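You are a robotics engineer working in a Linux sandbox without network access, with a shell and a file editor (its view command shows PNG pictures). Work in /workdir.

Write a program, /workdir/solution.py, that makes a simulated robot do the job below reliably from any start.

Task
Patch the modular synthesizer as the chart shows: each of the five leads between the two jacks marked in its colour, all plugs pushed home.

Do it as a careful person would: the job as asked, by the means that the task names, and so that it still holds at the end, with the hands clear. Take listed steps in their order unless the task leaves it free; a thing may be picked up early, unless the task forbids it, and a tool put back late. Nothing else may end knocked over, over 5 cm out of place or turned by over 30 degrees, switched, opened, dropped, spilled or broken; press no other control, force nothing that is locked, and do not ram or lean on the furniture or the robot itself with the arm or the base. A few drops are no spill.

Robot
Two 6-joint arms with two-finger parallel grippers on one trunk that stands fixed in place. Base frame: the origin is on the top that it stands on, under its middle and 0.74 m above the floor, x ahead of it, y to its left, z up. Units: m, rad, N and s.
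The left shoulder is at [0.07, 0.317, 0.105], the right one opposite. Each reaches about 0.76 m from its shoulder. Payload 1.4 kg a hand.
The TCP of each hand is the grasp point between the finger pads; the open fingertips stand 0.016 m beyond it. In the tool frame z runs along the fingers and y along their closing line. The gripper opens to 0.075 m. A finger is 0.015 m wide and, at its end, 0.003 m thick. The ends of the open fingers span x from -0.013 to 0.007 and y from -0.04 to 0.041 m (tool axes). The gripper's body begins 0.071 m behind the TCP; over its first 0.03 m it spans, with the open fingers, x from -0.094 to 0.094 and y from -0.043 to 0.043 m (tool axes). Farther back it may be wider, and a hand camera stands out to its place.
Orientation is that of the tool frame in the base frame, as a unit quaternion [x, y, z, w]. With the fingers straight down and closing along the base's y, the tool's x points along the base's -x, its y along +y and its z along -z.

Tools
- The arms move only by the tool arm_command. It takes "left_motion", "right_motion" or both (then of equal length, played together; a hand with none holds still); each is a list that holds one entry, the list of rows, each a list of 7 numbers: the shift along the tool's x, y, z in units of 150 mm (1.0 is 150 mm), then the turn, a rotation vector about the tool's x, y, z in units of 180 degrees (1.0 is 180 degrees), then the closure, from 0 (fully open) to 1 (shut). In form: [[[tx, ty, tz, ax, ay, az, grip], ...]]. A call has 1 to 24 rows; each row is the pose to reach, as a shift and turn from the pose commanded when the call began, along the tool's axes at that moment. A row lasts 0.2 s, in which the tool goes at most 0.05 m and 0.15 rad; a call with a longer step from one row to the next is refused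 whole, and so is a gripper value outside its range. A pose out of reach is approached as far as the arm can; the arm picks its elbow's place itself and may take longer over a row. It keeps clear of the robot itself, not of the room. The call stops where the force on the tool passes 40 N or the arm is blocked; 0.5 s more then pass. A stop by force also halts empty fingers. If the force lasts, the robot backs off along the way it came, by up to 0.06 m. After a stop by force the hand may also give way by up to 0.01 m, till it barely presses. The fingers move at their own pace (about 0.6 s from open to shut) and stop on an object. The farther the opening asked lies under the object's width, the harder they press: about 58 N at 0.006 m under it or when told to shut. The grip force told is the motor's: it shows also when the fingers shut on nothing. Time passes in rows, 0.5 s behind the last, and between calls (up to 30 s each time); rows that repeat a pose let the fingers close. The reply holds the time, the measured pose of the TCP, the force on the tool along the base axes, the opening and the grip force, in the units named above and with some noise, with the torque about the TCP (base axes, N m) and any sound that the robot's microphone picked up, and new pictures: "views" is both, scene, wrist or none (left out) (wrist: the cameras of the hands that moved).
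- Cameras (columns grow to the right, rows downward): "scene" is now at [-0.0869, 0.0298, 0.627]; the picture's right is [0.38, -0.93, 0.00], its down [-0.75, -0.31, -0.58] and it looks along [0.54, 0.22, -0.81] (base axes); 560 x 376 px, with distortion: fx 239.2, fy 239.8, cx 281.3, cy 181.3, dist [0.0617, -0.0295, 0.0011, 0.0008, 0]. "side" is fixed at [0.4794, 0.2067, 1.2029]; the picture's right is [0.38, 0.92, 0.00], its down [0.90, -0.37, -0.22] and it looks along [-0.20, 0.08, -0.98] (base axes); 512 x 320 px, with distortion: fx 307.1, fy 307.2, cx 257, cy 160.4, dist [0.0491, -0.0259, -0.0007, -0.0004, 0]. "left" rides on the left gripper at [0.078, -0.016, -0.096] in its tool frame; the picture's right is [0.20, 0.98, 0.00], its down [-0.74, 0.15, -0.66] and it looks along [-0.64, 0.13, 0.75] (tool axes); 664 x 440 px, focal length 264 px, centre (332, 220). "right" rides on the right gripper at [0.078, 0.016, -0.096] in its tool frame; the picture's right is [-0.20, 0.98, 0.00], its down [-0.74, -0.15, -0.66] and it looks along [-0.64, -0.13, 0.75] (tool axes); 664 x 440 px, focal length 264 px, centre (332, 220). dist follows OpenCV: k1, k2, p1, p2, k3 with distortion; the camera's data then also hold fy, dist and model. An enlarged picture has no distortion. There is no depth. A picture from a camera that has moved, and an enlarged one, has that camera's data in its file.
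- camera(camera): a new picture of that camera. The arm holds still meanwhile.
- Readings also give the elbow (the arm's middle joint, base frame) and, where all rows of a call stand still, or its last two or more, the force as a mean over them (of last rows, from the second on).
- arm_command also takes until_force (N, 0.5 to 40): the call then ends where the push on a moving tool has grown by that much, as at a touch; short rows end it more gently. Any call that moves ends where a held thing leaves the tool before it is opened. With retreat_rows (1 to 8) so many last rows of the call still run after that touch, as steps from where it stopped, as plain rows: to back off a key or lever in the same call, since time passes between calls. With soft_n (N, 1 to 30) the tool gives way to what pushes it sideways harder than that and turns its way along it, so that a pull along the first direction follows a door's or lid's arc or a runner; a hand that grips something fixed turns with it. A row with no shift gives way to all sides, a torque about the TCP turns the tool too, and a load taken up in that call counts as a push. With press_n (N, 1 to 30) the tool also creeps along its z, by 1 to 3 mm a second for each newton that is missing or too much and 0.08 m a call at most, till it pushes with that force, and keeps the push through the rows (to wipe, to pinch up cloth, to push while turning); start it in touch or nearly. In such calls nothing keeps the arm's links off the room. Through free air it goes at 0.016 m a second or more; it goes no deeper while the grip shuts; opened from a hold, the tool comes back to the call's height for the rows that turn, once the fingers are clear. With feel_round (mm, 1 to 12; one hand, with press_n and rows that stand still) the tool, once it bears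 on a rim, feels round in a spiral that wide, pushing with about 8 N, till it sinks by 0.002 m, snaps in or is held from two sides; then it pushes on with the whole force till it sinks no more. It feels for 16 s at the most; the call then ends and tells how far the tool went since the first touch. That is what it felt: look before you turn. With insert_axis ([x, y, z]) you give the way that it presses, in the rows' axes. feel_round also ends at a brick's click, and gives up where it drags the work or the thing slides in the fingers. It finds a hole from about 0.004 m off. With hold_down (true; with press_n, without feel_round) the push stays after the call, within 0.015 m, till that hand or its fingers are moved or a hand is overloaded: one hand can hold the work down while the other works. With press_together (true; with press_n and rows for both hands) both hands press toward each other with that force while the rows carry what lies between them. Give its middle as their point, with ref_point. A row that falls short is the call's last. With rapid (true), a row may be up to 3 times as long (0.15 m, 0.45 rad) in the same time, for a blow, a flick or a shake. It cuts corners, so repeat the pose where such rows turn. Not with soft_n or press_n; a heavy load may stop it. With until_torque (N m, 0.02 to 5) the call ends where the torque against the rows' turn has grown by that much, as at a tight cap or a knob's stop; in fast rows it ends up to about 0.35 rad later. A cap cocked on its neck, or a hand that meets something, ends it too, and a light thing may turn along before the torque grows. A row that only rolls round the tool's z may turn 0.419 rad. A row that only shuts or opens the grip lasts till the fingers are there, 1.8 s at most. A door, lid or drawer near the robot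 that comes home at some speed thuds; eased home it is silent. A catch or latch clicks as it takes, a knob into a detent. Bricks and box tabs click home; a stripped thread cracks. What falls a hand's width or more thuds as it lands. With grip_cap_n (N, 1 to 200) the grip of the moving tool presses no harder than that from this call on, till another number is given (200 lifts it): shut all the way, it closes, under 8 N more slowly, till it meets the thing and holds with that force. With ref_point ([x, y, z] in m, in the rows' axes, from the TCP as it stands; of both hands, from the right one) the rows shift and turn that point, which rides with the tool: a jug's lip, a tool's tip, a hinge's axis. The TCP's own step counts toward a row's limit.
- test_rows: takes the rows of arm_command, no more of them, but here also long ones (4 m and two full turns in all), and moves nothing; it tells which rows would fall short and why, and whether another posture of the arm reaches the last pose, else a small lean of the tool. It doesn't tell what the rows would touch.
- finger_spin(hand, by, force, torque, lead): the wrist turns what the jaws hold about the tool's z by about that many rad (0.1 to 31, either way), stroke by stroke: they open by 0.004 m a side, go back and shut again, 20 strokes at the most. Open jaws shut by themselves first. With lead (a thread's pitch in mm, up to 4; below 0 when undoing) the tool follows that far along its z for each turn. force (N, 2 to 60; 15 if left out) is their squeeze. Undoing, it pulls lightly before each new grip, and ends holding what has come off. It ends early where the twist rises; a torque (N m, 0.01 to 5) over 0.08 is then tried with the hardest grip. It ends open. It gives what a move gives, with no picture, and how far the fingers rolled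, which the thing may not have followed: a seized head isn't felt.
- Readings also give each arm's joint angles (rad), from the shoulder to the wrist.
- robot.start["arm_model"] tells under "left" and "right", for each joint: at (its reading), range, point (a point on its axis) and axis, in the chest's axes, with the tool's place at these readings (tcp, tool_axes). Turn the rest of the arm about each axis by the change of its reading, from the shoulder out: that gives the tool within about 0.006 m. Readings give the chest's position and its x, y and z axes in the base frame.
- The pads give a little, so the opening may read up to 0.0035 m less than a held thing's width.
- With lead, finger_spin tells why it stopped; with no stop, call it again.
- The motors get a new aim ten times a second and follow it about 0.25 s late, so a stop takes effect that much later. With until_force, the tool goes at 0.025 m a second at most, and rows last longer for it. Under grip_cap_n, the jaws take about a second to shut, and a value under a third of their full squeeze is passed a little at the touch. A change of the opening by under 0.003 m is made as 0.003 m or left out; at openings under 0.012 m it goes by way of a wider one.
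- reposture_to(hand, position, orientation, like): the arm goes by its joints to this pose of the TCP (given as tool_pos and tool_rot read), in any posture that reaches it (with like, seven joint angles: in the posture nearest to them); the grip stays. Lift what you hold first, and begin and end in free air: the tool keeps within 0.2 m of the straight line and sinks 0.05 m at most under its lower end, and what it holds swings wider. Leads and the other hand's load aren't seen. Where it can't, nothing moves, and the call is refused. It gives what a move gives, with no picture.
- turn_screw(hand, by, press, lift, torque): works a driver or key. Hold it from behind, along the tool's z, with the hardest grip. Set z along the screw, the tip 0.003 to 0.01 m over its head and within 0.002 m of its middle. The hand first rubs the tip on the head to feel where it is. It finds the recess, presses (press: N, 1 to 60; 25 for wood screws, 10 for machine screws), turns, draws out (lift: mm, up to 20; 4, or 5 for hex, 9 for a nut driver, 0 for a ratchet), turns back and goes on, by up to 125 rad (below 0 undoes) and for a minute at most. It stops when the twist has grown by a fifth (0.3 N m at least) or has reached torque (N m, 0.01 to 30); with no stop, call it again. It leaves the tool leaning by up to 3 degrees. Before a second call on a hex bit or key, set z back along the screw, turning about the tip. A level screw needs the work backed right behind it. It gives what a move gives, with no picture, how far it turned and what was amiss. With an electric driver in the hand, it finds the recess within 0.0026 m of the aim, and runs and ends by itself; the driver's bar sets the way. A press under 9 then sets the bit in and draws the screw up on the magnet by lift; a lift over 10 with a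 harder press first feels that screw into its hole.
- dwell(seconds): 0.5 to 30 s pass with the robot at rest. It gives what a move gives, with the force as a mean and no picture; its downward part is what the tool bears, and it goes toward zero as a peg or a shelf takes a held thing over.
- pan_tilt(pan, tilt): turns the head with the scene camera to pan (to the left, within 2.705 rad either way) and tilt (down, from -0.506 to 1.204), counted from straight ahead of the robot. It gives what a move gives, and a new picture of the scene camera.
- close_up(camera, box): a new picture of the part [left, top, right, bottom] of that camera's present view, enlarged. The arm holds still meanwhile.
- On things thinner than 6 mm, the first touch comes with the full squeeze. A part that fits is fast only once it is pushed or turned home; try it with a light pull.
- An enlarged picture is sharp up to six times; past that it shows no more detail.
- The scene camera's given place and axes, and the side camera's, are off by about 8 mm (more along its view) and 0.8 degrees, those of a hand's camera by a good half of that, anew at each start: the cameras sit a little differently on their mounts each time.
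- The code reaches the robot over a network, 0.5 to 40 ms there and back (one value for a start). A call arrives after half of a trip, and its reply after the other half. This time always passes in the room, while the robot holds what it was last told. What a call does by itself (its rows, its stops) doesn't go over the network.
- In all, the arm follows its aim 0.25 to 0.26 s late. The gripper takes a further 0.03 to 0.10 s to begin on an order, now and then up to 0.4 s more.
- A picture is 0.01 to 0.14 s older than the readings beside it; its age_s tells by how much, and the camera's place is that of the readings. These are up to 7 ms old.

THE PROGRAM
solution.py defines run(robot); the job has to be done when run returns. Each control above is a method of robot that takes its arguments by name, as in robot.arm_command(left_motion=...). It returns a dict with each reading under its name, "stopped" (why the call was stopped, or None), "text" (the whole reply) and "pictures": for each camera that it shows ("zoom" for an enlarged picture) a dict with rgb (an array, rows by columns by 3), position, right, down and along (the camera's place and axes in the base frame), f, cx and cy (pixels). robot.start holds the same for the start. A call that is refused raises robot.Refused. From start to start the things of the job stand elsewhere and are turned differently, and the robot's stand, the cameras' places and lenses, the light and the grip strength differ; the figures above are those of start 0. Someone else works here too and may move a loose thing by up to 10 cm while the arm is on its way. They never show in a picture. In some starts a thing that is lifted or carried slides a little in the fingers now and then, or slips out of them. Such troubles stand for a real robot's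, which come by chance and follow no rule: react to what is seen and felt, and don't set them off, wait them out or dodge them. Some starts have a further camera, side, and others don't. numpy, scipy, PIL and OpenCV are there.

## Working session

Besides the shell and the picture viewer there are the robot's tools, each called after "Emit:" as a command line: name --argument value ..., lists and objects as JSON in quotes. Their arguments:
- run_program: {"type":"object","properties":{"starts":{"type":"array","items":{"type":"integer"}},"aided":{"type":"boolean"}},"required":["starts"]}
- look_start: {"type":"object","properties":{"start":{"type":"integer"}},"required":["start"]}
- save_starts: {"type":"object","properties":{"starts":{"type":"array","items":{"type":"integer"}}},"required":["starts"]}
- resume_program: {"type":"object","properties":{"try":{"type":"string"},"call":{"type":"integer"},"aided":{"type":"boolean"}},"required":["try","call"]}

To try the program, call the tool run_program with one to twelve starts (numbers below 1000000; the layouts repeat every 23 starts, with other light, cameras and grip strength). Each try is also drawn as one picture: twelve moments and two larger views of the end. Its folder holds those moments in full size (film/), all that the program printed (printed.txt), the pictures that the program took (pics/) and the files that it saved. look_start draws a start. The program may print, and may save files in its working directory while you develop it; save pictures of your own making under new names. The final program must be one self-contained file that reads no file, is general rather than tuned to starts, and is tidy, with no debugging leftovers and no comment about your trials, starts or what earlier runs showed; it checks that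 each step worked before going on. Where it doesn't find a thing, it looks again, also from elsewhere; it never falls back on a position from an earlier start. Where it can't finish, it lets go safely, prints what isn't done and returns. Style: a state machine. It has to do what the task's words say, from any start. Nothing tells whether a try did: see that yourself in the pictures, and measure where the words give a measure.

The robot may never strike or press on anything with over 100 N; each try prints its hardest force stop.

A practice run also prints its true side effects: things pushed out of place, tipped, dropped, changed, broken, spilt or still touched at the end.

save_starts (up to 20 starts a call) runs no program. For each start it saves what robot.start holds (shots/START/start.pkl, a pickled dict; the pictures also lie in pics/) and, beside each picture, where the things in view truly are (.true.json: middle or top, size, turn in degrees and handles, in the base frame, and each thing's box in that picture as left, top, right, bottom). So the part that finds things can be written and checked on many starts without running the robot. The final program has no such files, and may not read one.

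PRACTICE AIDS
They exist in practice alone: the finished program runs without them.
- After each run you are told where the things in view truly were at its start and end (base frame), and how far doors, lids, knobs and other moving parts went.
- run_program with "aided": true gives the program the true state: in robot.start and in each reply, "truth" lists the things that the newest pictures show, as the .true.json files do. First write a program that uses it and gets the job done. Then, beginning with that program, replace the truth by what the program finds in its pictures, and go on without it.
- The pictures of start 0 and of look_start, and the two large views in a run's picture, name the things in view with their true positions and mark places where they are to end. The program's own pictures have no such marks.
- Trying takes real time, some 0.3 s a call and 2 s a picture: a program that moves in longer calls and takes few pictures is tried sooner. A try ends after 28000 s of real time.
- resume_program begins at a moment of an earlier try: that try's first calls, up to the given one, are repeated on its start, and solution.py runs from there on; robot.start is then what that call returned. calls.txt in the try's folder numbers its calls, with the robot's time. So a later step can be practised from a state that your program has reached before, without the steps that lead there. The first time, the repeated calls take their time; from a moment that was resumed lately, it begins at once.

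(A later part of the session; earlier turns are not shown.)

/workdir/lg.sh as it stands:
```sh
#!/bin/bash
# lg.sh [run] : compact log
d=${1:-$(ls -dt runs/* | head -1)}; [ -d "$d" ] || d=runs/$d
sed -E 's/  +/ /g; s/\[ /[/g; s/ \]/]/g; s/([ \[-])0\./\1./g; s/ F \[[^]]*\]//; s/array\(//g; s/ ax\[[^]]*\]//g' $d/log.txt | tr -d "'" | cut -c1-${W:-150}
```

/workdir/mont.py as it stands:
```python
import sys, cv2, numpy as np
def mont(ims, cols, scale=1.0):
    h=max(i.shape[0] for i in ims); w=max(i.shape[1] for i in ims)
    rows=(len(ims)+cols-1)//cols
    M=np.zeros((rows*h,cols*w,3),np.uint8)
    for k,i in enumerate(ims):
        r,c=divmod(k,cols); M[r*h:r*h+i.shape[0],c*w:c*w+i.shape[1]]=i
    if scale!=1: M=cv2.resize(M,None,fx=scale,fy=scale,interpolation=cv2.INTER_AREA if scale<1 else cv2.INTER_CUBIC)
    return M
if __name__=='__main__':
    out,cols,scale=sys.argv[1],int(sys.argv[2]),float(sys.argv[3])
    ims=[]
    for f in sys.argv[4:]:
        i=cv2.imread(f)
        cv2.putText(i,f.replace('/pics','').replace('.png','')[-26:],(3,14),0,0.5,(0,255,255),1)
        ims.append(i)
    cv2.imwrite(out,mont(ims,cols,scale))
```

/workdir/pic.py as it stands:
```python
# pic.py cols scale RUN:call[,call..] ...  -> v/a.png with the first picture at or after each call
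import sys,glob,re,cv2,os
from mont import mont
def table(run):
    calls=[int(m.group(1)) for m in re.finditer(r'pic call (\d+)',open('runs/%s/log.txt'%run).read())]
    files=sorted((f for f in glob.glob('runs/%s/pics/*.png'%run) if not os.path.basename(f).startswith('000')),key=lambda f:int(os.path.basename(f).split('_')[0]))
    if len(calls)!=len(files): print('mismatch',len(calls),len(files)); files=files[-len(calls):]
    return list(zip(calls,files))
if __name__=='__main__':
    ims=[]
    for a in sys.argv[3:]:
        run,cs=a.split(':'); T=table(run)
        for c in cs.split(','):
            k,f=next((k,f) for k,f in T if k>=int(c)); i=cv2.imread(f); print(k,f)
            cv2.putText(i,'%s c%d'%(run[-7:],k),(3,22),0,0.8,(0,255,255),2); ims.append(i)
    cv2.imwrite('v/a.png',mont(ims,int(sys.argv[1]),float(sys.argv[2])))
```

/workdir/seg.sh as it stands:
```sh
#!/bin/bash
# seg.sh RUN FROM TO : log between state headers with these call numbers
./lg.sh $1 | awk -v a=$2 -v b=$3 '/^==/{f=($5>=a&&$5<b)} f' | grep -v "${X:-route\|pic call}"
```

View /workdir/v/a.png

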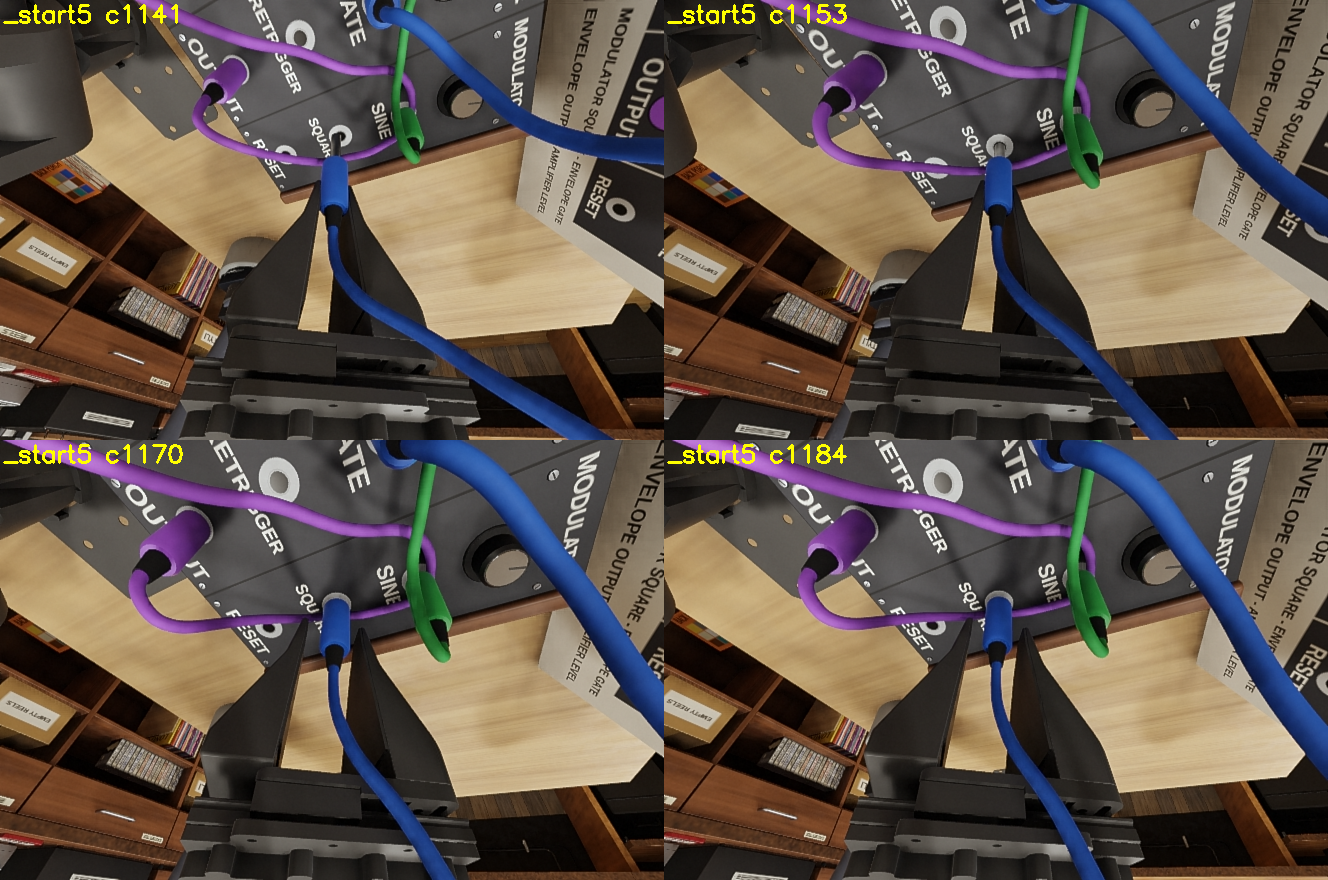

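```bash
cd /workdir; export W=135; echo S0; X="route" ./seg.sh 027_start0 96 104 | tail -22;  echo S0b;  X="route\| T t" ./seg.sh 027_start0 329 352 | tail -14; echo S2;  X="route" ./seg.sh 027_start2 606 614 | tail -12; echo S2b; X="route\| T t" ./seg.sh 027_start2 781 802 | tail -22
```

```text
S0
== turn_plug yellow call 96 t113
 pivot ([.301, .146, .031]), push, 70, slant, 43, [., 18.]), L0.055, strain .000 w136)
 l T t115.0 p [.292 .069 .116] z [.72 .24 -.65] f141 err [1. -.4 -3.4] o .0098 58.2
 l T t116.3 p [.29 .079 .144] z [.65 .25 -.72] f153 err [1.5 -.7 -.8] o .0098 58.1
 l T t118.0 p [.283 .09 .11] z [.4 .23 -.88] f-166 err [.3 -.4 -.4] o .0101 58.4
 l T t119.7 p [.281 .095 .095] z [.15 .12 -.98] f-132 err [.4 .2 .4] o .0101 58.3
 l T t121.2 p [.285 .097 .092] z [-. . -1.] f-110 err [.1 . -.6] o .0101 57.9
HITCH row 1 : the held thing left the tool; the commanded pose is now the measured one
== recover yellow call 102 t123
 l t124.0 p [.285 .096 .092] z [-. . -1.] f-109 err [-.1 -.1 .] o .033 .1
== lift_clear yellow call 103 t124
 l T t125.8 p [.285 .098 .211] z [.16 -.11 -.98] f-110 err [. .9 -1.6] o .033 .0
 pic call 105 close_up scene (y, [.204, .318, .074], 0) (y, [.294, .086, .008], 84)
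S0b
 l t384.2 p [.302 .068 .016] z [. -.01 -1.] f115 err [.2 -2. 7.4] o .0325 .0
 l t384.9 p [.303 .069 .017] z [. -.01 -1.] f115 err [.5 -1.6 2.8] o .0325 .1
 l t386.2 p [.301 .068 .016] z [-. -.01 -1.] f115 err [-1.2 -2.4 2.4] o .0123 58.3
== choose_jack purple call 348 t387
 pic call 349 close_up left (p, [.306, .058, .089], 62) (p, [.157, .257, .074], 0)
 held purple [.0185 .0035 .0009] dir-179 pitch-59 s0.35 tip [-.0224 .0033 .025]
HITCH no plug seen in the hand
== recover purple call 349 t387
 l t388.6 p [.301 .068 .086] z [-.01 -. -1.] f115 err [-1.5 -.5 -3.8] o .012 58.2
== lay_down purple call 351 t390
 drop purple [.2559 .0683 .0171] dir-64 pitch126 s0.00
 l t395.6 p [.253 .076 .03] z [.07 -.16 -.99] f115 err [1. .6 1.3] o .012 58.2
 l t396.6 p [.253 .077 .029] z [.07 -.16 -.99] f115 err [.3 1.1 .6] o .033 .1
 l t397.7 p [.248 .086 .089] z [.07 -.15 -.99] f115 err [.1 -.1 -3.3] o .033 .1
S2
 pivot ([.23 , .035, .031]), push, 88, slant, 71, [-30., 7.]), L0.053, strain .000 w-30)
HITCH row 1 : the held thing left the tool; the commanded pose is now the measured one
== recover blue call 607 t606
 l t606.7 p [.325 -.096 .077] z [.02 -.18 -.98] f90 err [. .7 -2.2] o .0329 .1
== lift_clear blue call 608 t607
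 l T t607.5 p [.326 -.096 .096] z [.05 -.22 -.97] f89 err [.2 .9 -3.3] o .0329 .1
 l T t608.2 p [.326 -.096 .121] z [.06 -.23 -.97] f89 err [.9 .2 2.3] o .0329 .0
 l T t609.0 p [.327 -.097 .135] z [.08 -.26 -.96] f89 err [1.4 -.3 -3.4] o .0329 .1
 l T t610.0 p [.326 -.096 .159] z [.11 -.31 -.95] f88 err [.2 -.1 -.1] o .0329 .0
 l T t611.1 p [.326 -.097 .215] z [.18 -.43 -.89] f87 err [.9 -.3 -3.9] o .0329 .2
 pic call 614 pan_tilt (b, [.323, -.082, .007], 90) (b, [.364, -.094, .007], 90)
 pic call 615 close_up scene (b, [.323, -.082, .007], 90) (b, [.364, -.094, .007], 90)
S2b
== turn_plug blue call 781 t785
 pivot ([.291, .034, .038]), push, 52, slant, 57, [-20., 21.]), L0.044, strain .000 w139)
 l t796.0 p [.256 -.016 .066] z [-.21 -.27 -.94] f-126 err [.6 .1 -3.1] o .0133 4.9
 l t797.3 p [.268 -.002 .07] z [-.22 -.29 -.93] f-127 err [-2.2 -5.6 1.1] o .0133 4.9
 l t798.9 p [.273 .004 .078] z [-.21 -.3 -.93] f-127 err [-1.7 -6.4 -.1] o .0133 4.8
 l t800.2 p [.278 .009 .084] z [-.14 -.21 -.97] f-127 err [-.4 -6.2 .9] o .0133 4.5
 l t801.5 p [.282 .013 .087] z [.01 -.03 -1.] f-127 err [-.3 -6.3 1.1] o .0133 4.0
 l t802.9 p [.284 .016 .087] z [.15 .17 -.97] f-126 err [. -5.8 .8] o .0133 4.1
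 l t803.8 p [.283 .015 .085] z [.22 .26 -.94] f-126 err [-.2 -6.2 -.] o .0133 4.5
 pic call 799 close_up left (b, [.256, .142, .074], 0) (b, [.293, .021, .06], 28)
 held blue [-.0013 .0019 .0128] dir0 pitch28 s0.33 tip [.0213 .0022 .0545]
HITCH no plug seen in the hand
== recover blue call 799 t804
 l t805.2 p [.284 .015 .086] z [.22 .26 -.94] f-126 err [.2 -6.2 .3] o .0122 53.2
```

```bash
cd /workdir; cat src/g_plan.py
```

```text
# ------------------------------------------------------------------ choosing grips and places

WORK_OPENING, REGRIP_OPENING, HOVER, LOW = 0.033, 0.024, 0.065, 0.022
MOST_PITCH, LAST_SLANT = np.radians([104, 14])
ENTRY_DEPTH, ENTRY_FORCE, FULL_FORCE = 0.012, 9.0, 30.0


def cheapest(options):
    return min(options, key=lambda option: option[0])


def backed(pose, distance):
    """The pose drawn back along the fingers."""
    return pose.shifted(-distance * pose.R[:, 2])


def afloat(room, point):
    """Whether a point of a lead is so high that the fingers need not go down to what is under it."""
    return point[2] - room.level_at(point) > 0.022


def grip_pose(room, point, R):
    """The tool pose that has a point of a lead between the pads, the fingertips down on the surface if it lies low."""
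    pose = Pose(point - R @ PINCH, R)
    if afloat(room, point):
        return backed(pose, -0.002)
    corners = pose.out([(x, y, FINGERTIP) for x in (-0.011, 0.005) for y in (-0.008, 0.008)])
    sunk = max(room.level_at(point), point[2] - 0.011) - corners[:, 2].min()
    return backed(pose, sunk / max(-R[2, 2], 0.5))


def hover_pose(arm, grip):
    """From where a grip is approached: back along the fingers, tipped as far as the reach demands."""
    return arm.kin.eased(backed(grip, HOVER)) or backed(grip, LOW)


def grip_room(room, arm, grip):
    """The least gap on the way down to a grip."""
    if arm.kin.slack(grip) < 0.04 or arm.kin.slack(backed(grip, LOW)) < 0.02:
        return -1.0
    gap = room.clearance(arm, grip, WORK_OPENING, touching=True)
    if gap < 0:
        return gap
    return min(gap, *(room.clearance(arm, pose, WORK_OPENING, touching=True)
                      for pose in (backed(grip, LOW), hover_pose(arm, grip))))


GRIP_ROTS = np.array([exp_rot(heading(facing) * roll) @ hand_rot(facing, lean)
                      for facing in np.radians(np.arange(0, 360, 8)) for lean in np.radians(np.arange(-40, 31, 8))
                      for roll in np.radians(np.arange(-32, 33, 8))])


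def best_grip(room, arm, point, axis, forwards=None, present=None, limit=np.inf):
    """The cost and tool pose of the best grip at a point of a plug's axis, if there is one that costs less than `limit`.

    With `forwards`, it is one from which the plug can be swung along the fingers, and that is the cost of having
    its tip on the camera's side. The grip stays near `present`.
    """
    rots = exp_rot(UP * bearing(axis)) @ GRIP_ROTS
    x, y, z = (axis @ rots).T
    skew, pitch, roll = np.abs(np.arcsin(np.clip(y, -1, 1))), np.arctan2(x, z), np.abs(np.arcsin(rots[:, 2, 1]))
    costs = 1.0 * skew + 2.5 * skew ** 2 + (0.4 if afloat(room, point) else 1.0) * (1.2 * roll + 2 * roll ** 2) \
        + 0.3 * np.abs(np.arcsin(rots[:, 2, 0])) + np.where(skew > 0.55, np.inf, 0)
    if forwards is not None:
        costs += 0.6 * np.maximum(np.abs(pitch) - 1.25, 0) + 0.2 * (pitch < -0.2) + forwards * (pitch > 0.4) \
            + np.where(np.abs(pitch) > MOST_PITCH, np.inf, 0)
    if present is not None:
        costs += 0.3 * np.arccos(np.clip((np.sum(rots * present, axis=(1, 2)) - 1) / 2, -1, 1))
    best = (limit, None)
    for k in np.argsort(costs):
        if costs[k] >= best[0]:
            break
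        grip = grip_pose(room, point, rots[k])
        gap = grip_room(room, arm, grip)
        if gap > 0:
            cost = costs[k] + 40 * max(0.012 - gap, 0) + 2 * max(0.12 - arm.kin.slack(backed(grip, LOW)), 0)
            best = cheapest([best, (cost, grip)])
    return best


def best_drop(room, arm, held, cord, clutter, outwards):
    """The tool pose that lays a held plug on the table, at a free place that the left hand reaches with ease.

    With `outwards`, the plug points away from that arm, whose hand can then take it with the cord on the camera's side.
    """
    left, now = room.arms[0], held.moved(arm.pose)
    places, rots = [], []
    for x in np.arange(-0.06, 0.13, 0.02):
        for y in np.outer([-1, 1], CASE_Y + np.arange(0.06, 0.19, 0.02)).ravel():
            place = room.panel.out([x, y, -PANEL_Z])
            cost = 1.5 * np.linalg.norm(place - now.middle) + 2 * (abs(y) - CASE_Y) \
                + 8 * max(abs(left.kin.radius(place) - 0.31) - 0.05, 0)
            cost += 20 * cord.fixed * max(np.linalg.norm(place - cord.end) - 0.7 * CORD_LENGTH, 0)
            if len(clutter):
                cost += 20 * max(0.055 - np.linalg.norm(clutter - place, axis=1).min(), 0)
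            places.append((cost, place))
    for facing in bearing(arm.pose.R[:, 0]) + np.radians(np.arange(0, 360, 15)):
        for lean in np.radians(np.arange(-40, 31, 10)):
            R = hand_rot(facing, lean)
            rots.append((0.35 * turn_between(R, arm.pose.R) + 1.5 * abs((R @ held.axis)[2]), R))
    costs = np.add.outer([cost for cost, _ in places], [cost for cost, _ in rots])
    pointing = np.array([bearing(R @ held.axis) for _, R in rots])
    for row, (_, place) in zip(costs, places):
        row += 0.6 * cord.fixed * np.abs(wrap(pointing - bearing(place - cord.end))) \
            + 3 * outwards * np.maximum(np.abs(wrap(pointing - left.kin.outward(place))) - 1.5, 0)
    best = (np.inf, None)
    for i, j in zip(*np.unravel_index(np.argsort(costs, axis=None)[:6000], costs.shape)):
        if costs[i, j] >= best[0]:
            break
        R = rots[j][1]
        drop = Pose(places[i][1] - R @ held.middle, R)
        lowest = min(drop.out([held.tip, held.point(PLUG_LENGTH)])[:, 2].min() - 0.003, -BARREL_RADIUS,
                     drop.out([(x, 0, FINGERTIP) for x in (-0.011, 0.005)])[:, 2].min())
        drop = drop.shifted(-UP * lowest)
        gap = grip_room(room, arm, drop)
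        if gap > 0.003:
            ends = drop.out([held.tip, held.point(PLUG_LENGTH + 0.02)])
            cost = costs[i, j] + 30 * max(0.012 - gap, 0) + 30 * max(0.025 - room.case_distance(ends).min(), 0) \
                + 20 * cord.moved(drop).strain(held)
            best = cheapest([best, (cost, drop)])
    return best[1]


def lookout(room, arm, spot, earlier):
    """A pose with a clear view of the table round a spot, from elsewhere than the `earlier` eyes."""
    around = spot * [1, 1, 0] + grid(*[np.linspace(-0.08, 0.08, 7)] * 2).reshape(-1, 3)
    around = around[room.case_distance(around) > 0.005]
    sight, options = arm.mount.R @ unit([0, -0.2, 1]), []
    for facing, lean, distance in product(np.radians(np.arange(0, 360, 15)), np.radians(np.arange(-36, 37, 12)), (0.26, 0.33)):
        R = hand_rot(facing, lean)
        eye = spot - distance * R @ sight
        pose = Pose(eye - R @ arm.mount.p, R)
        cost = 2 * (1 + (R @ sight)[2]) + distance + 0.5 * np.linalg.norm(pose.p - arm.aim.p) \
            + 0.1 * abs(arm.kin.facing(pose) - arm.kin.facing(arm.aim)) + 5 * max(0.12 - pose.p[2], 0) \
            + sum(8 * max(0.12 - np.linalg.norm(eye - other), 0) for other in earlier)
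        options.append((cost + 3 * (1 - room.in_sight(eye, around, 0).sum() / max(len(around), 1)), pose))
    for _, pose in sorted(options, key=lambda option: option[0]):
        if arm.kin.slack(pose) > 0.1 and room.clearance(arm, pose, arm.jaws) > 0.025 \
                and room.cord_distance(hand_spheres(arm, pose, arm.jaws)[0]).min() > 0.01:
            return pose
    return None


class Pivot:
    """A swing of a lightly held plug about its tip, which bears on a side of the case, till it is nearly upright.

    The hand pushes along `push`. Slants of the plug and leans of the fingers are counted towards it.
    """

    def __init__(self, held, wanted, spot, push, first_lean):
        self.pinch, self.push = pinch_on(held), push
        self.length = np.linalg.norm(held.tip - self.pinch)
        self.spot = spot + UP * np.clip(0.082 - self.length, 0.031, 0.042)
        self.sign = np.sign(pitch_in_hand(held) - wanted)
        self.leans = first_lean, LAST_SLANT - self.sign * wanted
        self.slant = self.sign * pitch_in_hand(held) + first_lean

    def pose(self, share, beyond=0.0):
        """The tool pose after a share of the swing, pushed on by `beyond`."""
        slant = np.interp(share, [0, 0.8], [max(self.slant, LAST_SLANT), LAST_SLANT])
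        R = hand_rot(bearing(self.sign * self.push), self.sign * np.interp(share, [0.4, 1], self.leans))
        pinch = self.spot + self.length * (UP * np.cos(slant) - self.push * np.sin(slant))
        return Pose(pinch + beyond * self.push - R @ self.pinch, R)


def best_pivot(room, arm, held, cord, wanted):
    """The best way to swing a held plug to the pitch `wanted`; None if there is no room for it."""
    options = []
    for side, x, skew, lean in product((-1, 1), np.arange(-0.04, 0.11, 0.02), np.radians(np.arange(-36, 37, 9)),
                                       np.radians([20, 10, 0, -10, -20, -30])):
        spot = room.panel.out([x, side * (CASE_Y + 0.003), -PANEL_Z])
        pivot = Pivot(held, wanted, spot, exp_rot(UP * skew) @ (-side * room.panel.R[:, 1]), lean)
        if LAST_SLANT < pivot.slant < 1.5:
            start = pivot.pose(0, -0.022)
            cost = 1.2 * max(pivot.slant - 0.95, 0) + 0.5 * abs(lean - pivot.leans[1]) + 0.5 * abs(skew) + skew ** 2 \
                + 2 * abs(x - 0.04) + 2 * np.linalg.norm(start.p - arm.pose.p) \
                + 25 * cord.moved(start).strain(held) + 0.15 * max(abs(cord.moved(start).winding) - np.pi, 0)
            options.append((cost, pivot))
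    best = (np.inf, None)
    for cost, pivot in sorted(options, key=lambda option: option[0]):
        if cost >= best[0]:
            break
        slack = min(arm.kin.slack(pivot.pose(*at)) for at in ((0, -0.022), (0, 0.015), (1, 0.02), (1, -0.03)))
        if slack > 0.03:
            gap = min(room.clearance(arm, pivot.pose(*at), 0.014) + extra
                      for *at, extra in ((0, -0.022, 0), (0, 0, 0), (0.4, 0, 0.004), (1, 0, 0.008)))
            if gap > 0:
                best = cheapest([best, (cost + 60 * max(0.014 - gap, 0) + 3 * max(0.1 - slack, 0), pivot)])
    return best[1]


def upright_pose(panel, held, R, jack, height):
    """The tool pose nearest to `R` that holds the plug square to the panel, its tip at a height over a jack."""
    R = least_rot(R @ held.axis, -panel.R[:, 2]) @ R
    return Pose(panel.out(jack_place(jack) + UP * height) - R @ held.tip, R)


def entry_pose(arm, panel, held, R, jack, height):
    """The upright pose, tipped about the plug's tip as little as the reach demands, and by what angle."""
    pose = upright_pose(panel, held, R, jack, height)
    tip, hinge = pose.out(held.tip), np.cross(heading(arm.kin.outward(pose.out(arm.kin.wrist))), UP)
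    for angle in np.radians(sorted(np.arange(-7, 36), key=abs)):
        R = exp_rot(hinge * angle) @ pose.R
        if arm.kin.slack(Pose(tip - R @ held.tip, R)) > 0.02:
            return Pose(tip - R @ held.tip, R), abs(angle)
    return pose, np.inf


def pressing_pose(arm, panel, held, R, jack, depth, force):
    """The command that pushes the held plug straight down a jack, in which it is `depth` deep."""
    return arm.kin.loaded(upright_pose(panel, held, R, jack, -depth), held.middle, -force * panel.R[:, 2])


def press_holds(room, arm, panel, held, facings, jack):
    """Ways to hold a plug that stands in a jack for pressing it home, as (cost, plug in the hand, orientation)."""
    holds = []
    for facing, pitch in product(facings, np.radians(np.arange(-24, 25, 6))):
        hold = plug_in_hand(held.colour, pitch, pinch_on(held), PINCH_AT + 0.003)
        pose = upright_pose(panel, hold, hand_rot(facing, -pitch), jack, -SHAFT_LENGTH)
        gap = room.clearance(arm, pose, REGRIP_OPENING, ignore=jack)
        if gap > 0:
            slack = arm.kin.slack(pressing_pose(arm, panel, hold, pose.R, jack, SHAFT_LENGTH, FULL_FORCE))
            holds.append((0.8 * abs(pitch) + 60 * max(0.01 - gap, 0) + 6 * max(0.15 - slack, 0), hold, pose.R))
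    return holds


def best_stance(room, arm, held, cord, jack):
    """The cost and orientation of the hand's best stance for putting the held plug into a jack."""
    options = []
    for facing in arm.kin.outward(room.jack_point(jack)) + np.radians(np.arange(75, 286, 7)):
        R = hand_rot(facing, -pitch_in_hand(held))
        (above, tipped), (entered, bent) = (entry_pose(arm, room.panel, held, R, jack, h) for h in (0.004, -ENTRY_DEPTH))
        gap = min(room.clearance(arm, pose, REGRIP_OPENING) for pose in (above, entered))
        if gap > 0 and max(tipped, bent) < 0.22:
            slack = arm.kin.slack(arm.kin.loaded(entered, held.middle, -ENTRY_FORCE * UP))
            cost = 60 * max(0.012 - gap, 0) + 4 * max(0.12 - slack, 0) + 3 * tipped + 8 * bent
            trailing = cord.moved(above)
            options.append((cost + 0.15 * abs(trailing.winding) + 25 * trailing.strain(held), facing, R))
    best = (np.inf, None)
    for cost, facing, R in sorted(options, key=lambda option: option[0])[:10]:
        holds = press_holds(room, arm, room.panel, held, [facing], jack)
        if holds:
            best = cheapest([best, (cost + cheapest(holds)[0], R)])
    return best
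```

```bash
cd /workdir; export W=150; X="route\| T t" ./seg.sh 027_start0 81 96 | tail -12; python3 pic.py 3 0.66 027_start0:88,95,349 027_start2:605,780,799 027_start3:128,140,178
```

```text
 pic call 89 close_up left (y, [.204, .318, .074], 1) (y, [.355, .082, .008], 82)
 loose [yellow [.3524 .0888 .0082] dir-42 pitch102 s0.61]
 grip (left, True, .051, yellow [.3524 .0888 .0082] dir-42 pitch102 s0.61, [.72, .23, -.65]), 141)
 l t108.0 p [.32 .086 .032] z [.72 .23 -.65] f141 err [-.8 2.6 .3] o .033 .1
 l t108.7 p [.321 .083 .031] z [.72 .23 -.65] f141 err [-.1 1.3 -.] o .033 .0
== take yellow call 91 t109
 l t110.0 p [.333 .084 .025] z [.73 .22 -.65] f140 err [-6.7 -3.6 10.6] o .033 .1
 l t110.7 p [.333 .084 .025] z [.73 .22 -.65] f140 err [-3.4 -2.6 7.4] o .033 .0
 l t112.1 p [.337 .084 .024] z [.73 .23 -.64] f141 err [.1 -2.2 6.8] o .0109 58.1
== choose_jack yellow call 95 t113
 pic call 96 close_up left (y, [.204, .318, .074], 1) (y, [.313, .077, .041], 89)
 held yellow [.0031 .0013 .0276] dir-176 pitch-43 s0.65 tip [-.0295 -.001 .062]
89 runs/027_start0/pics/106_zoom.png
96 runs/027_start0/pics/114_zoom.png
349 runs/027_start0/pics/390_zoom.png
606 runs/027_start2/pics/650_zoom.png
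781 runs/027_start2/pics/828_zoom.png
799 runs/027_start2/pics/846_zoom.png
129 runs/027_start3/pics/152_zoom.png
140 runs/027_start3/pics/165_zoom.png
179 runs/027_start3/pics/209_zoom.png
```

View /workdir/v/a.png

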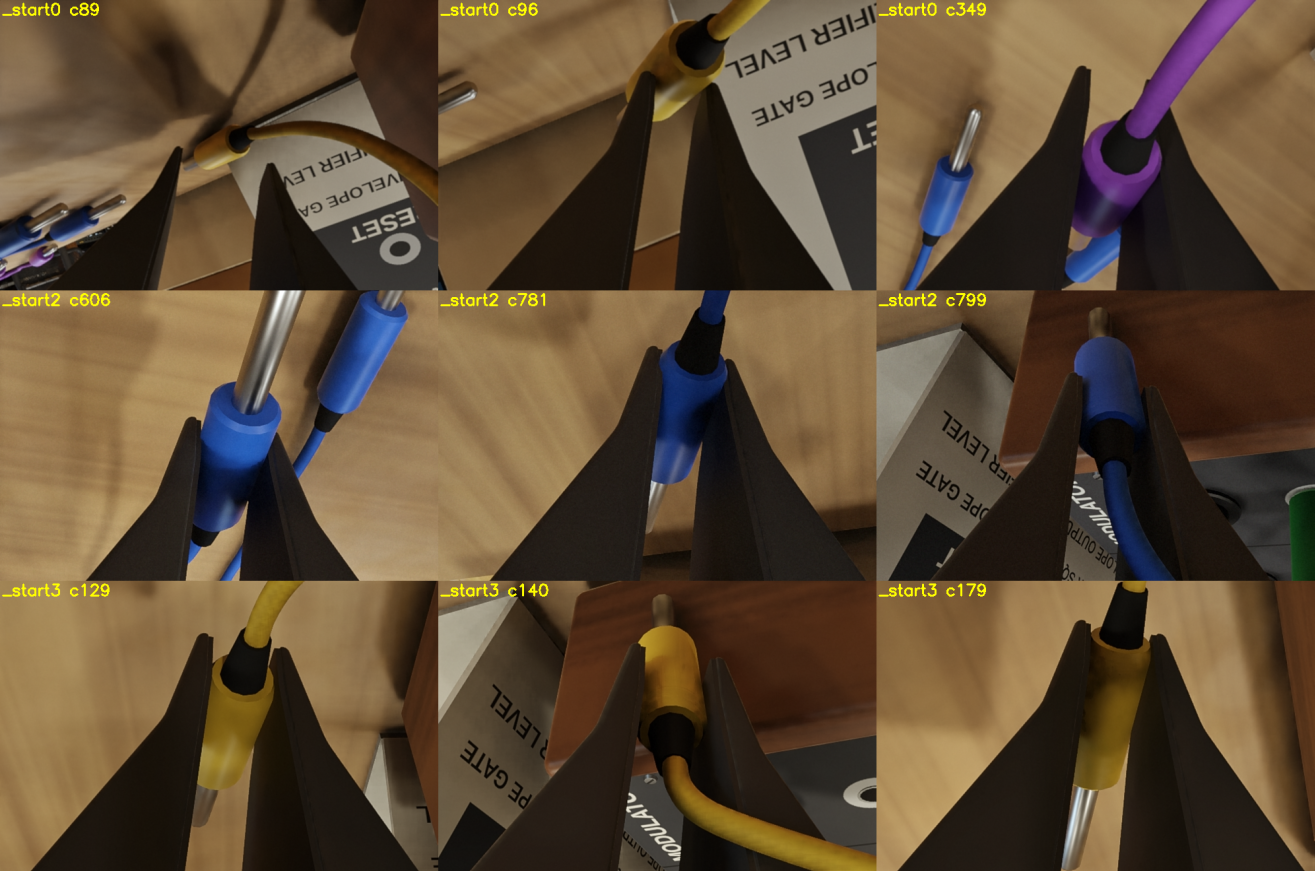

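```bash
cd /workdir; cat src/c_plug.py
```

```text
# ------------------------------------------------------------------ colours and plugs

# Log ratios red/green and blue/green.
CHROMA = {"red": [(1.35, -0.25), (0.85, -0.10)], "yellow": [(0.18, -1.0)], "green": [(-0.72, -0.85)],
          "blue": [(-0.52, 0.60)], "purple": [(0.68, 0.74)], "ground": [(0.23, -0.42), (0.04, -0.08), (0.58, -0.50)]}

# Outlines as (distance behind the tip, radius).
SHAFT = [(0.0, 0.0017), (0.0025, 0.0032), (0.030, 0.0032)]
BARREL = [(0.030, 0.006), (0.031, 0.007), (0.062, 0.007), (0.065, 0.0052)]
BOOT = [(0.065, 0.0042), (0.075, 0.0028)]
SHAFT_LENGTH, BARREL_MIDDLE, BARREL_RADIUS, PLUG_LENGTH = 0.030, 0.0475, 0.007, 0.075


def colour_maps(view):
    """For each lead colour, how surely each pixel has it (0 to 1)."""
    if not hasattr(view, "maps"):
        log = np.log(cv2.GaussianBlur(view.rgb.astype(np.float32), (0, 0), 0.7) + 7.0)
        a, b = log[..., 0] - log[..., 1], log[..., 2] - log[..., 1]
        weights = {name: sum(np.exp(-np.hypot(a - p, b - q) / 0.09) for p, q in shades) for name, shades in CHROMA.items()}
        total = sum(weights.values()) + 1e-30
        view.maps = {name: (weight / total).astype(np.float32) for name, weight in weights.items() if name != "ground"}
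    return view.maps


class Plug:
    """A plug by the middle of its barrel and the direction in which its tip points."""

    def __init__(self, colour, middle, axis, score=0.0):
        self.colour, self.middle, self.axis, self.score = colour, np.array(middle, float), unit(axis), score

    def point(self, behind_tip):
        return self.middle + (BARREL_MIDDLE - behind_tip) * self.axis

    @property
    def tip(self):
        return self.point(0.0)

    def moved(self, pose):
        return Plug(self.colour, pose.out(self.middle), pose.R @ self.axis, self.score)

    def frame(self, eye):
        side = unit(np.cross(self.axis, eye - self.middle))
        return Pose(self.middle, np.column_stack([self.axis, side, np.cross(self.axis, side)]))


def silhouette(view, frame, outline, count):
    """Evenly spread points (in the plug's frame), pixels and outward normals of a turned part's silhouette."""
    angles = np.linspace(0, 2 * np.pi, 48, endpoint=False)
    points = np.concatenate([np.column_stack([0 * angles + BARREL_MIDDLE - s, r * np.cos(angles), r * np.sin(angles)])
                             for s, r in outline])
    pixels = view.project(frame.out(points))
    order = cv2.convexHull(pixels.astype(np.float32), returnPoints=False).ravel()
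    order = np.r_[order, order[0]]
    along = np.r_[0, np.cumsum(np.linalg.norm(np.diff(pixels[order], axis=0), axis=1))]
    at = (np.arange(count) + 0.5) / count * along[-1]
    local = np.column_stack([np.interp(at, along, points[order, k]) for k in range(3)])
    edge = np.diff(pixels[order], axis=0)[np.clip(np.searchsorted(along, at) - 1, 0, len(order) - 2)]
    normals = unit(np.column_stack([edge[:, 1], -edge[:, 0]]))
    spots = view.project(frame.out(local))
    normals *= np.sign(np.sum(normals * (spots - spots.mean(axis=0)), axis=1))[:, None]
    return local, spots, normals, pixels[order[:-1]].astype(np.float32)


def barrel_outline(view, frame):
    """The border of the coloured patch that the barrel makes in the picture."""
    local, spots, normals, hull = silhouette(view, frame, BARREL, 100)
    nearer = BOOT if frame.into(view.pose.p)[0] < 0 else SHAFT
    local2, spots2, normals2, hull2 = silhouette(view, frame, nearer, 40)

    def depth(polygon, pixels):
        return np.array([cv2.pointPolygonTest(polygon, (float(u), float(v)), True) for u, v in pixels])

    pixel = view.f * 0.001 / frame_depth(view, frame)
    free, cut = depth(hull2, spots) < -0.3 * pixel, depth(hull, spots2) > 0.8 * pixel
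    return np.r_[local[free], local2[cut]], np.r_[spots[free], spots2[cut]], np.r_[normals[free], -normals2[cut]]


def frame_depth(view, frame):
    return max(view.pose.into(frame.p)[2], 0.02)


def colour_edges(view, colour, spots, normals, reach, width):
    """Along each normal, the offset at which the colour ends, and how clearly."""
    step = max(width / 6, 0.25)
    n, k = int(reach / step) + 1, max(int(round(width / step)), 2)
    offsets = np.arange(-n - 2 * k, n + 2 * k + 1) * step
    pixels = spots[:, None] + offsets[None, :, None] * normals[:, None]
    member = view.sample(colour_maps(view)[colour], pixels)
    sums = np.cumsum(member, axis=1)
    at = np.arange(2 * k, 2 * k + 2 * n + 1)
    drop = ((sums[:, at - 1] - sums[:, at - 1 - k]) - (sums[:, at + k] - sums[:, at])) / k
    best = at[np.argmax(drop - 0.15 * np.abs(offsets[at]) / reach, axis=1)]
    clarity = np.clip(drop.max(axis=1), 0, 1) * view.inside(pixels[:, [0, -1]]).all(axis=1)
    rgb = view.sample(view.rgb, pixels).astype(float)
    window = np.take_along_axis(rgb, (best[:, None] + np.arange(-k, k + 1))[..., None], axis=1)
    inner, outer = window[:, :k // 2 + 1].mean(axis=1), window[:, -(k // 2 + 1):].mean(axis=1)
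    contrast = inner - outer
    share = np.sum((window - outer[:, None]) * contrast[:, None], axis=2) / (np.sum(contrast ** 2, axis=1) + 1)[:, None]
    return offsets[best] + (np.clip(share, 0, 1).sum(axis=1) - k - 0.5) * step, clarity


def fit_plug(view, plug, prior, hidden=None, reaches=(0.007, 0.004, 0.002, 0.001, 0.001)):
    """Fit the barrel's outline to the picture.

    `prior` gives a plug's deviations from what is known, in standard deviations, and `hidden` tells which
    points of the outline may be covered. The result's score is the share of the outline that fits.
    """
    for reach in reaches:
        frame = plug.frame(view.pose.p)
        scale = view.f / frame_depth(view, frame)
        local, spots, normals = barrel_outline(view, frame)
        if hidden is not None:
            free = ~hidden(frame.out(local))
            local, spots, normals = local[free], spots[free], normals[free]
        if len(local) < 12:
            return Plug(plug.colour, plug.middle, plug.axis)
        offset, clarity = colour_edges(view, plug.colour, spots, normals, reach * scale, max(0.0008 * scale, 2.0))
        edges, weight = spots + offset[:, None] * normals, np.clip((clarity - 0.25) / 0.35, 0, 1)
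        doubt = max(0.15 * reach * scale, 0.5)

        def moved(x):
            return frame * Pose(x[:3], exp_rot([0.0, x[3], x[4]]))

        def misses(x):
            return np.sum((view.project(moved(x).out(local)) - edges) * normals, axis=1)

        def residuals(x):
            miss, pose = misses(x) / doubt, moved(x)
            robust = np.sign(miss) * np.sqrt(np.log1p(miss ** 2))
            return np.r_[0.5 * weight * robust, prior(Plug(plug.colour, pose.p, pose.R[:, 0]))]

        x = least_squares(residuals, np.zeros(5), x_scale=[0.001] * 3 + [0.03] * 2, max_nfev=25).x
        score = np.mean((weight > 0.3) & (np.abs(misses(x)) < max(0.0005 * scale, 1.0)))
        plug = Plug(plug.colour, moved(x).p, moved(x).R[:, 0], score)
    return plug


def bar_kernel(angle, step, along, across):
    """An averaging kernel over a bar that spans `along` in the direction `angle`, and `across` on both sides."""
    n = int(np.hypot(max(np.abs(along)), across[1]) / step) + 1
    dx, dy = np.mgrid[-n:n + 1, -n:n + 1] * step
    u, v = dx * np.cos(angle) + dy * np.sin(angle), np.abs(dy * np.cos(angle) - dx * np.sin(angle))
    bar = (u >= along[0]) & (u <= along[1]) & (v >= across[0]) & (v <= across[1])
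    return (bar / bar.sum()).astype(np.float32)


def tip_evidence(view, plug):
    """Positive if the dark boot and the cord lie at the plug's tail and the bare shaft at its tip."""
    side = unit(np.cross(plug.axis, view.pose.p - plug.middle))

    def strip(image, distances, width):
        points = plug.middle + np.multiply.outer(distances, plug.axis)[:, None] \
            + np.multiply.outer(np.linspace(-width, width, 9), side)
        return view.sample(image, view.project(points)).astype(float)

    def tailness(sign):
        light = strip(view.rgb, sign * np.linspace(0.021, 0.026, 6), 0.002).max(axis=2)
        cord = strip(colour_maps(view)[plug.colour], sign * np.linspace(0.030, 0.042, 7), 0.004).max(axis=1)
        return cord.mean() - 0.7 * np.log(np.percentile(light, 70) + 15)

    return tailness(-1) - tailness(1)


def colour_beyond(view, plug):
    """How much the colour goes on past the barrel's two ends (0 to 2), as it does along a cord near the camera."""
    frame = plug.frame(view.pose.p)
    _, spots, normals, _ = silhouette(view, frame, BARREL, 100)
    outside = view.sample(colour_maps(view)[plug.colour],
                          (spots + normals * 0.003 * view.f / frame_depth(view, frame))[None])[0]
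    forwards = normals @ unit(view.project(plug.tip) - view.project(plug.middle))
    return outside[forwards > 0.7].mean() + outside[forwards < -0.7].mean()


def resting_height(axis):
    """How high the middle of a plug is over what it rests on."""
    return max(-BARREL_MIDDLE * axis[2] + 0.001, BARREL_RADIUS * np.hypot(*axis[:2]) + 0.015 * abs(axis[2]))


def off_surface(plug, height):
    """By how many standard deviations a plug fails to rest on a level surface; it may hang by its cord."""
    gap = (plug.middle[2] - resting_height(plug.axis) - height) / 0.003
    return 1.5 * np.sqrt(np.log1p(gap ** 2)) if gap > 0 else gap


def tracked_plug(view, known, height):
    """The plug that lies or hangs about as it did when it was seen from elsewhere."""
    def prior(plug):
        return [off_surface(plug, height), *(plug.axis - known.axis) / 0.1, *(plug.middle - known.middle) / 0.015]

    shifts = [0 * UP] + [0.011 * heading(angle) for angle in np.radians(np.arange(0, 360, 60))]
    guesses = [fit_plug(view, Plug(known.colour, known.middle + shift, known.axis), prior, reaches=(0.006, 0.003))
               for shift in shifts]
    plug = fit_plug(view, max(guesses, key=lambda guess: guess.score), prior, reaches=(0.002, 0.001))
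    plug.score -= 0.25 * colour_beyond(view, plug)
    return plug


def resting_plug(view, colour, place, along, height):
    """The plug, lying or propped on its tip, that best explains a bar seen at `place` on a level surface."""
    def prior(plug):
        return [off_surface(plug, height), plug.axis[2] / 0.3]

    def merit(plug):
        return plug.score + 0.2 * np.clip(tip_evidence(view, plug), -1, 0.7) - 0.1 * abs(plug.axis[2])

    sight = unit(place - view.pose.p)
    across = unit(sight - sight @ along * along)
    guesses = []
    for share in np.sin(np.radians([0, 22, 45, 70])) / -across[2]:
        for sign in (1, -1) if share < 1 else ():
            axis = share * across + sign * np.sqrt(1 - share ** 2) * along
            middle = place + sight * (height + resting_height(axis) - place[2]) / sight[2]
            guesses.append(fit_plug(view, Plug(colour, middle, axis), prior, reaches=(0.005, 0.0025)))
    return max((fit_plug(view, plug, prior, reaches=(0.002, 0.001)) for plug in sorted(guesses, key=merit)[-3:]), key=merit)


def lying_plugs(view, colour, centre, half, height, in_sight):
    """The plugs of a colour on a level surface, within `half` of `centre`, at places that `in_sight` allows."""
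    step = 0.001
    xs, ys = (np.arange(c - half, c + half, step) for c in centre[:2])
    places = grid(xs, ys) + UP * (height + BARREL_RADIUS)
    pixels = view.project(places)
    member = view.sample(colour_maps(view)[colour], pixels) * (view.inside(pixels) & in_sight(places))
    solid = member
    for operation, size in ((cv2.MORPH_CLOSE, 3), (cv2.MORPH_OPEN, 9)):
        solid = cv2.morphologyEx(solid, operation, cv2.getStructuringElement(cv2.MORPH_ELLIPSE, (size, size)))
    if solid.max() < 0.5:
        return []
    angles = np.radians(np.arange(0, 180, 10))
    match = np.array([cv2.filter2D(0.5 * (member + solid), -1, bar_kernel(a, step, (-0.018, 0.018), (0, 0.0062)))
                      - 0.7 * cv2.filter2D(solid, -1, bar_kernel(a, step, (-0.018, 0.018), (0.012, 0.016)))
                      for a in angles])
    best, plugs = match.max(axis=0), []
    for _ in range(4):
        i, j = np.unravel_index(best.argmax(), best.shape)
        if best[i, j] < 0.4:
            break
        along, offset = heading(angles[match[:, i, j].argmax()]), places - places[i, j]
        bar = (np.abs(offset @ along) < 0.034) & (np.abs(offset @ np.cross(UP, along)) < 0.012)
        best[bar] = 0
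        weight = solid[bar] * (solid[bar] > 0.4) + 1e-9
        plugs.append(resting_plug(view, colour, weight @ places[bar] / weight.sum(), along, height))
        plugs[-1].score -= 0.25 * colour_beyond(view, plugs[-1])
    return plugs


def standing_plug(view, colour, panel, jack):
    """The plug that stands in a jack; its `rise` tells by how much it is short of home."""
    def prior(plug):
        return np.r_[(panel.into(plug.middle) - jack_place(jack))[:2] / 0.0003, (plug.axis @ panel.R)[:2] / 0.02]

    middles = [panel.out(jack_place(jack) + UP * (BARREL_MIDDLE - depth)) for depth in (SHAFT_LENGTH, 0.021, 0.012)]
    plug = max((fit_plug(view, Plug(colour, middle, -panel.R[:, 2]), prior, reaches=(0.004, 0.002, 0.0015))
                for middle in middles), key=lambda fit: fit.score)
    plug.rise = panel.into(plug.middle)[2] - BARREL_MIDDLE + SHAFT_LENGTH
    return plug


# Where the pads hold a plug, in the tool frame, and how far behind its tip: by the barrel, or by the cord.
PINCH, PINCH_AT, CORD_AT = np.array([-0.003, 0.0, 0.011]), 0.051, 0.088
FINGERTIP = 0.016


def pitch_in_hand(held):
    """The angle from the fingers' direction to a held plug's, counted towards the camera's side."""
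    return float(np.arctan2(held.axis[0], held.axis[2]))


def pinch_on(held):
    """The point of a held plug's axis that lies between the pads."""
    return held.middle + (PINCH - held.middle) @ held.axis * held.axis


def plug_in_hand(colour, pitch, pinch=PINCH, behind_tip=PINCH_AT):
    axis = np.array([np.sin(pitch), 0, np.cos(pitch)])
    return Plug(colour, pinch + (behind_tip - BARREL_MIDDLE) * axis, axis)


def held_plug(view, expected):
    """The plug between the fingers, from a hand camera's view whose pose is given in the tool frame."""
    def hidden(points):
        eye = view.pose.p
        at_fingertips = points[:, 0] + np.maximum(points[:, 2] - FINGERTIP, 0) * (eye[0] - points[:, 0]) / (points[:, 2] - eye[2])
        return ((points[:, 1] - points[:, 1].mean()) * np.sign(eye[1]) > 0.0042) & (at_fingertips < 0.011)

    def prior(plug):
        miss = np.cross(plug.middle - PINCH, plug.axis)[1]
        return [plug.middle[1] / 0.004, plug.axis[1] / 0.025, miss / 0.006, (plug.middle - PINCH) @ plug.axis / 0.015]

    def merit(plug):
        swing = abs(wrap(pitch_in_hand(plug) - pitch_in_hand(expected)))
        return plug.score - 0.1 * swing - 0.6 * expected.score * min(swing, 0.2)

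    along, across = np.mgrid[-0.027:0.0271:0.003, -0.0105:0.0106:0.007]
    sign = np.where((np.abs(along) < 0.017) & (np.abs(across) < 0.007), 1.0, -0.7)
    member, guesses = colour_maps(view)[expected.colour], []
    for pitch in pitch_in_hand(expected) + np.radians(np.arange(-108, 109, 6)):
        for behind_tip in np.arange(0.033, 0.0651, 0.004):
            plug = plug_in_hand(expected.colour, pitch, pinch_on(expected), behind_tip)
            points = plug.frame(view.pose.p).out(np.stack([along, across, 0 * along], -1))
            guesses.append((np.sum(view.sample(member, view.project(points)) * sign), pitch, plug))
    guesses.sort(key=lambda guess: -guess[0])
    other = next(guess for guess in guesses if abs(guess[1] - guesses[0][1]) > 0.35)
    fits = [fit_plug(view, plug, prior, hidden) for plug in (guesses[0][2], other[2], expected)]
    best = max(*fits, fit_plug(view, expected, prior, hidden, reaches=(0.0015, 0.001)), key=merit)
    for change, slide in product((-0.13, 0.13), (-0.004, 0.004)):
        if best.score < 0.85:
            axis = exp_rot([0, change, 0]) @ best.axis
            best = max(best, fit_plug(view, Plug(best.colour, best.middle + slide * axis, axis), prior, hidden), key=merit)
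    return best
```

```bash
cd /workdir; cat dev.py; cat src/a_geom.py | sed -n 60,125p; X="route\| T t" ./seg.sh 027_start3 129 142 | tail -7; grep -h "held " runs/027_start*/log.txt | grep -o "s[01]\.[0-9]* tip" | cut -c2-4 | sort | uniq -c
```

```text
import glob,json,time,pickle,sys
for _f in sorted(glob.glob('/workdir/src/*.py')): exec(compile(open(_f).read(),_f,'exec'))
from util import load,save
from mont import mont
def V(f): return View(load(f))
def true_panel(c,yaw):
    R=exp_rot(UP*np.radians(yaw+90)); return Pose(np.array([c[0],c[1],PANEL_Z])+R@[-0.028,0,0],R)
def draw(v,plugs,im=None):
    im=v.rgb.copy() if im is None else im
    for p in plugs:
        fr=p.frame(v.pose.p)
        for o in (BARREL,SHAFT,BOOT):
            h=silhouette(v,fr,o,10)[3]
            cv2.polylines(im,[np.round(h*8).astype(np.int32)],True,(0,255,255),1,cv2.LINE_AA,3)
        u=v.project(p.middle); cv2.putText(im,'%.2f'%p.score,(int(u[0])+12,int(u[1])),0,0.4,(255,255,255),1)
    return im
def truth(s):
    T={}
    for f in sorted(glob.glob('/workdir/shots/%d/pics/*.true.json'%s)):
        d=json.load(open(f))
        for t in (d if isinstance(d,list) else d.get('things',d)): T[(t['name'],tuple(t['centre']))]=t
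    return list(T.values())
def start_of(s):
    class R: start=pickle.load(open('/workdir/shots/%d/start.pkl'%s,'rb'))
    return R
def panel_of(s):
    t=[t for k in range(s%23,40,23) for t in truth(k) if 'synth' in t['name']]; return true_panel(t[0]['centre'],t[0]['yaw']) if t else None
def ps(p): return None if p is None else '%s %s tilt%d dir%d pitch%.1f s%.2f'%(p.colour,p.middle.round(4),np.degrees(np.arccos(-p.axis[2])),np.degrees(bearing(p.axis)),np.degrees(pitch_in_hand(p)),p.score)
def room_of(s,panel=None):
    R=start_of(s); room=Room([Arm(R,'left'),Arm(R,'right')]); room.panel=panel or panel_of(s); room.chart=chart_frame(room.panel); return room
np.set_printoptions(precision=4,suppress=True,linewidth=200)
def snap(run,call,name='*'):
    f=sorted(glob.glob('/workdir/runs/%s/state_%s_%s.pkl'%(run,call,name)),key=__import__('os').path.getmtime)[-1]
    class U(pickle.Unpickler):
        def persistent_load(s,i): return None if i in('robot','big') else globals()[i]
    return U(open(f,'rb')).load()[0]
    return np.linalg.norm(np.maximum(gap, 0), axis=-1) + np.minimum(gap.max(axis=-1), 0)


def rod_distance(points, a, b):
    share = np.clip((points - a) @ (b - a) / max((b - a) @ (b - a), 1e-12), 0, 1)
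    return np.linalg.norm(points - a - share[..., None] * (b - a), axis=-1)


class Pose:
    """A rigid frame: origin p and axes in the columns of R."""

    def __init__(self, p, R):
        self.p, self.R = np.array(p, float), np.array(R, float)

    def out(self, local):
        return np.asarray(local, float) @ self.R.T + self.p

    def into(self, points):
        return (np.asarray(points, float) - self.p) @ self.R

    def __mul__(self, other):
        return Pose(self.out(other.p), self.R @ other.R)

    def inverse(self):
        return Pose(-self.p @ self.R, self.R.T)

    def shifted(self, delta):
        return Pose(self.p + delta, self.R)


class View:
    """An undistorted picture with its pinhole camera."""

    def __init__(self, picture):
        self.rgb = np.ascontiguousarray(picture["rgb"])
        axes = np.column_stack([picture["right"], picture["down"], picture["along"]])
        self.pose = Pose(picture["position"], Rotation.from_matrix(axes).as_matrix())
        self.f = float(picture["f"])
        self.c = np.array([picture["cx"], picture["cy"]], float) - 0.5
        self.size = np.array(self.rgb.shape[1::-1])

    def project(self, points):
        q = self.pose.into(points)
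        return self.c + self.f * q[..., :2] / np.maximum(q[..., 2:], 1e-4)

    def rays(self, pixels):
        xy = (np.asarray(pixels, float) - self.c) / self.f
        return np.concatenate([xy, np.ones_like(xy[..., :1])], -1) @ self.pose.R.T

    def on_plane(self, pixels, frame):
        """Where the pixels' rays meet the frame's xy plane, in that frame."""
        o, d = frame.into(self.pose.p), self.rays(pixels) @ frame.R
        return o - d * o[2] / d[..., 2:]

    def inside(self, pixels, margin=0):
        return np.all((pixels >= margin) & (pixels <= self.size - 1 - margin), axis=-1)

    def sample(self, image, pixels):
        """The image's values at an array (rows, columns, 2) of pixels."""
        return cv2.remap(image, np.clip(pixels, -1e4, 1e4).astype(np.float32), None, cv2.INTER_LINEAR,
                         borderMode=cv2.BORDER_REPLICATE)


def grid(xs, ys):
    x, y = np.meshgrid(xs, ys, indexing="ij")
    return np.stack([x, y, np.zeros_like(x)], -1)
 l t159.4 p [.296 .014 .084] z [.1 .11 -.99] f-124 err [.1 -5.4 1.] o .0134 4.4
 l t160.3 p [.296 .012 .084] z [.15 .18 -.97] f-124 err [.8 -7.1 1.] o .0134 4.0
 pic call 140 close_up left (y, [.223, .207, .074], 0) (y, [.308, .029, .058], 22)
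 held yellow [-.0011 -.0011 .0071] dir0 pitch28 s0.37 tip [.0216 -.001 .0488]
HITCH no plug seen in the hand
== recover yellow call 140 t160
 l t162.2 p [.297 .013 .084] z [.15 .18 -.97] f-124 err [1.2 -6.7 1.1] o .0126 53.3
      4 0.3
      1 0.4
      2 0.5
      9 0.6
     30 0.7
     61 0.8
    111 0.9
     13 1.0
```

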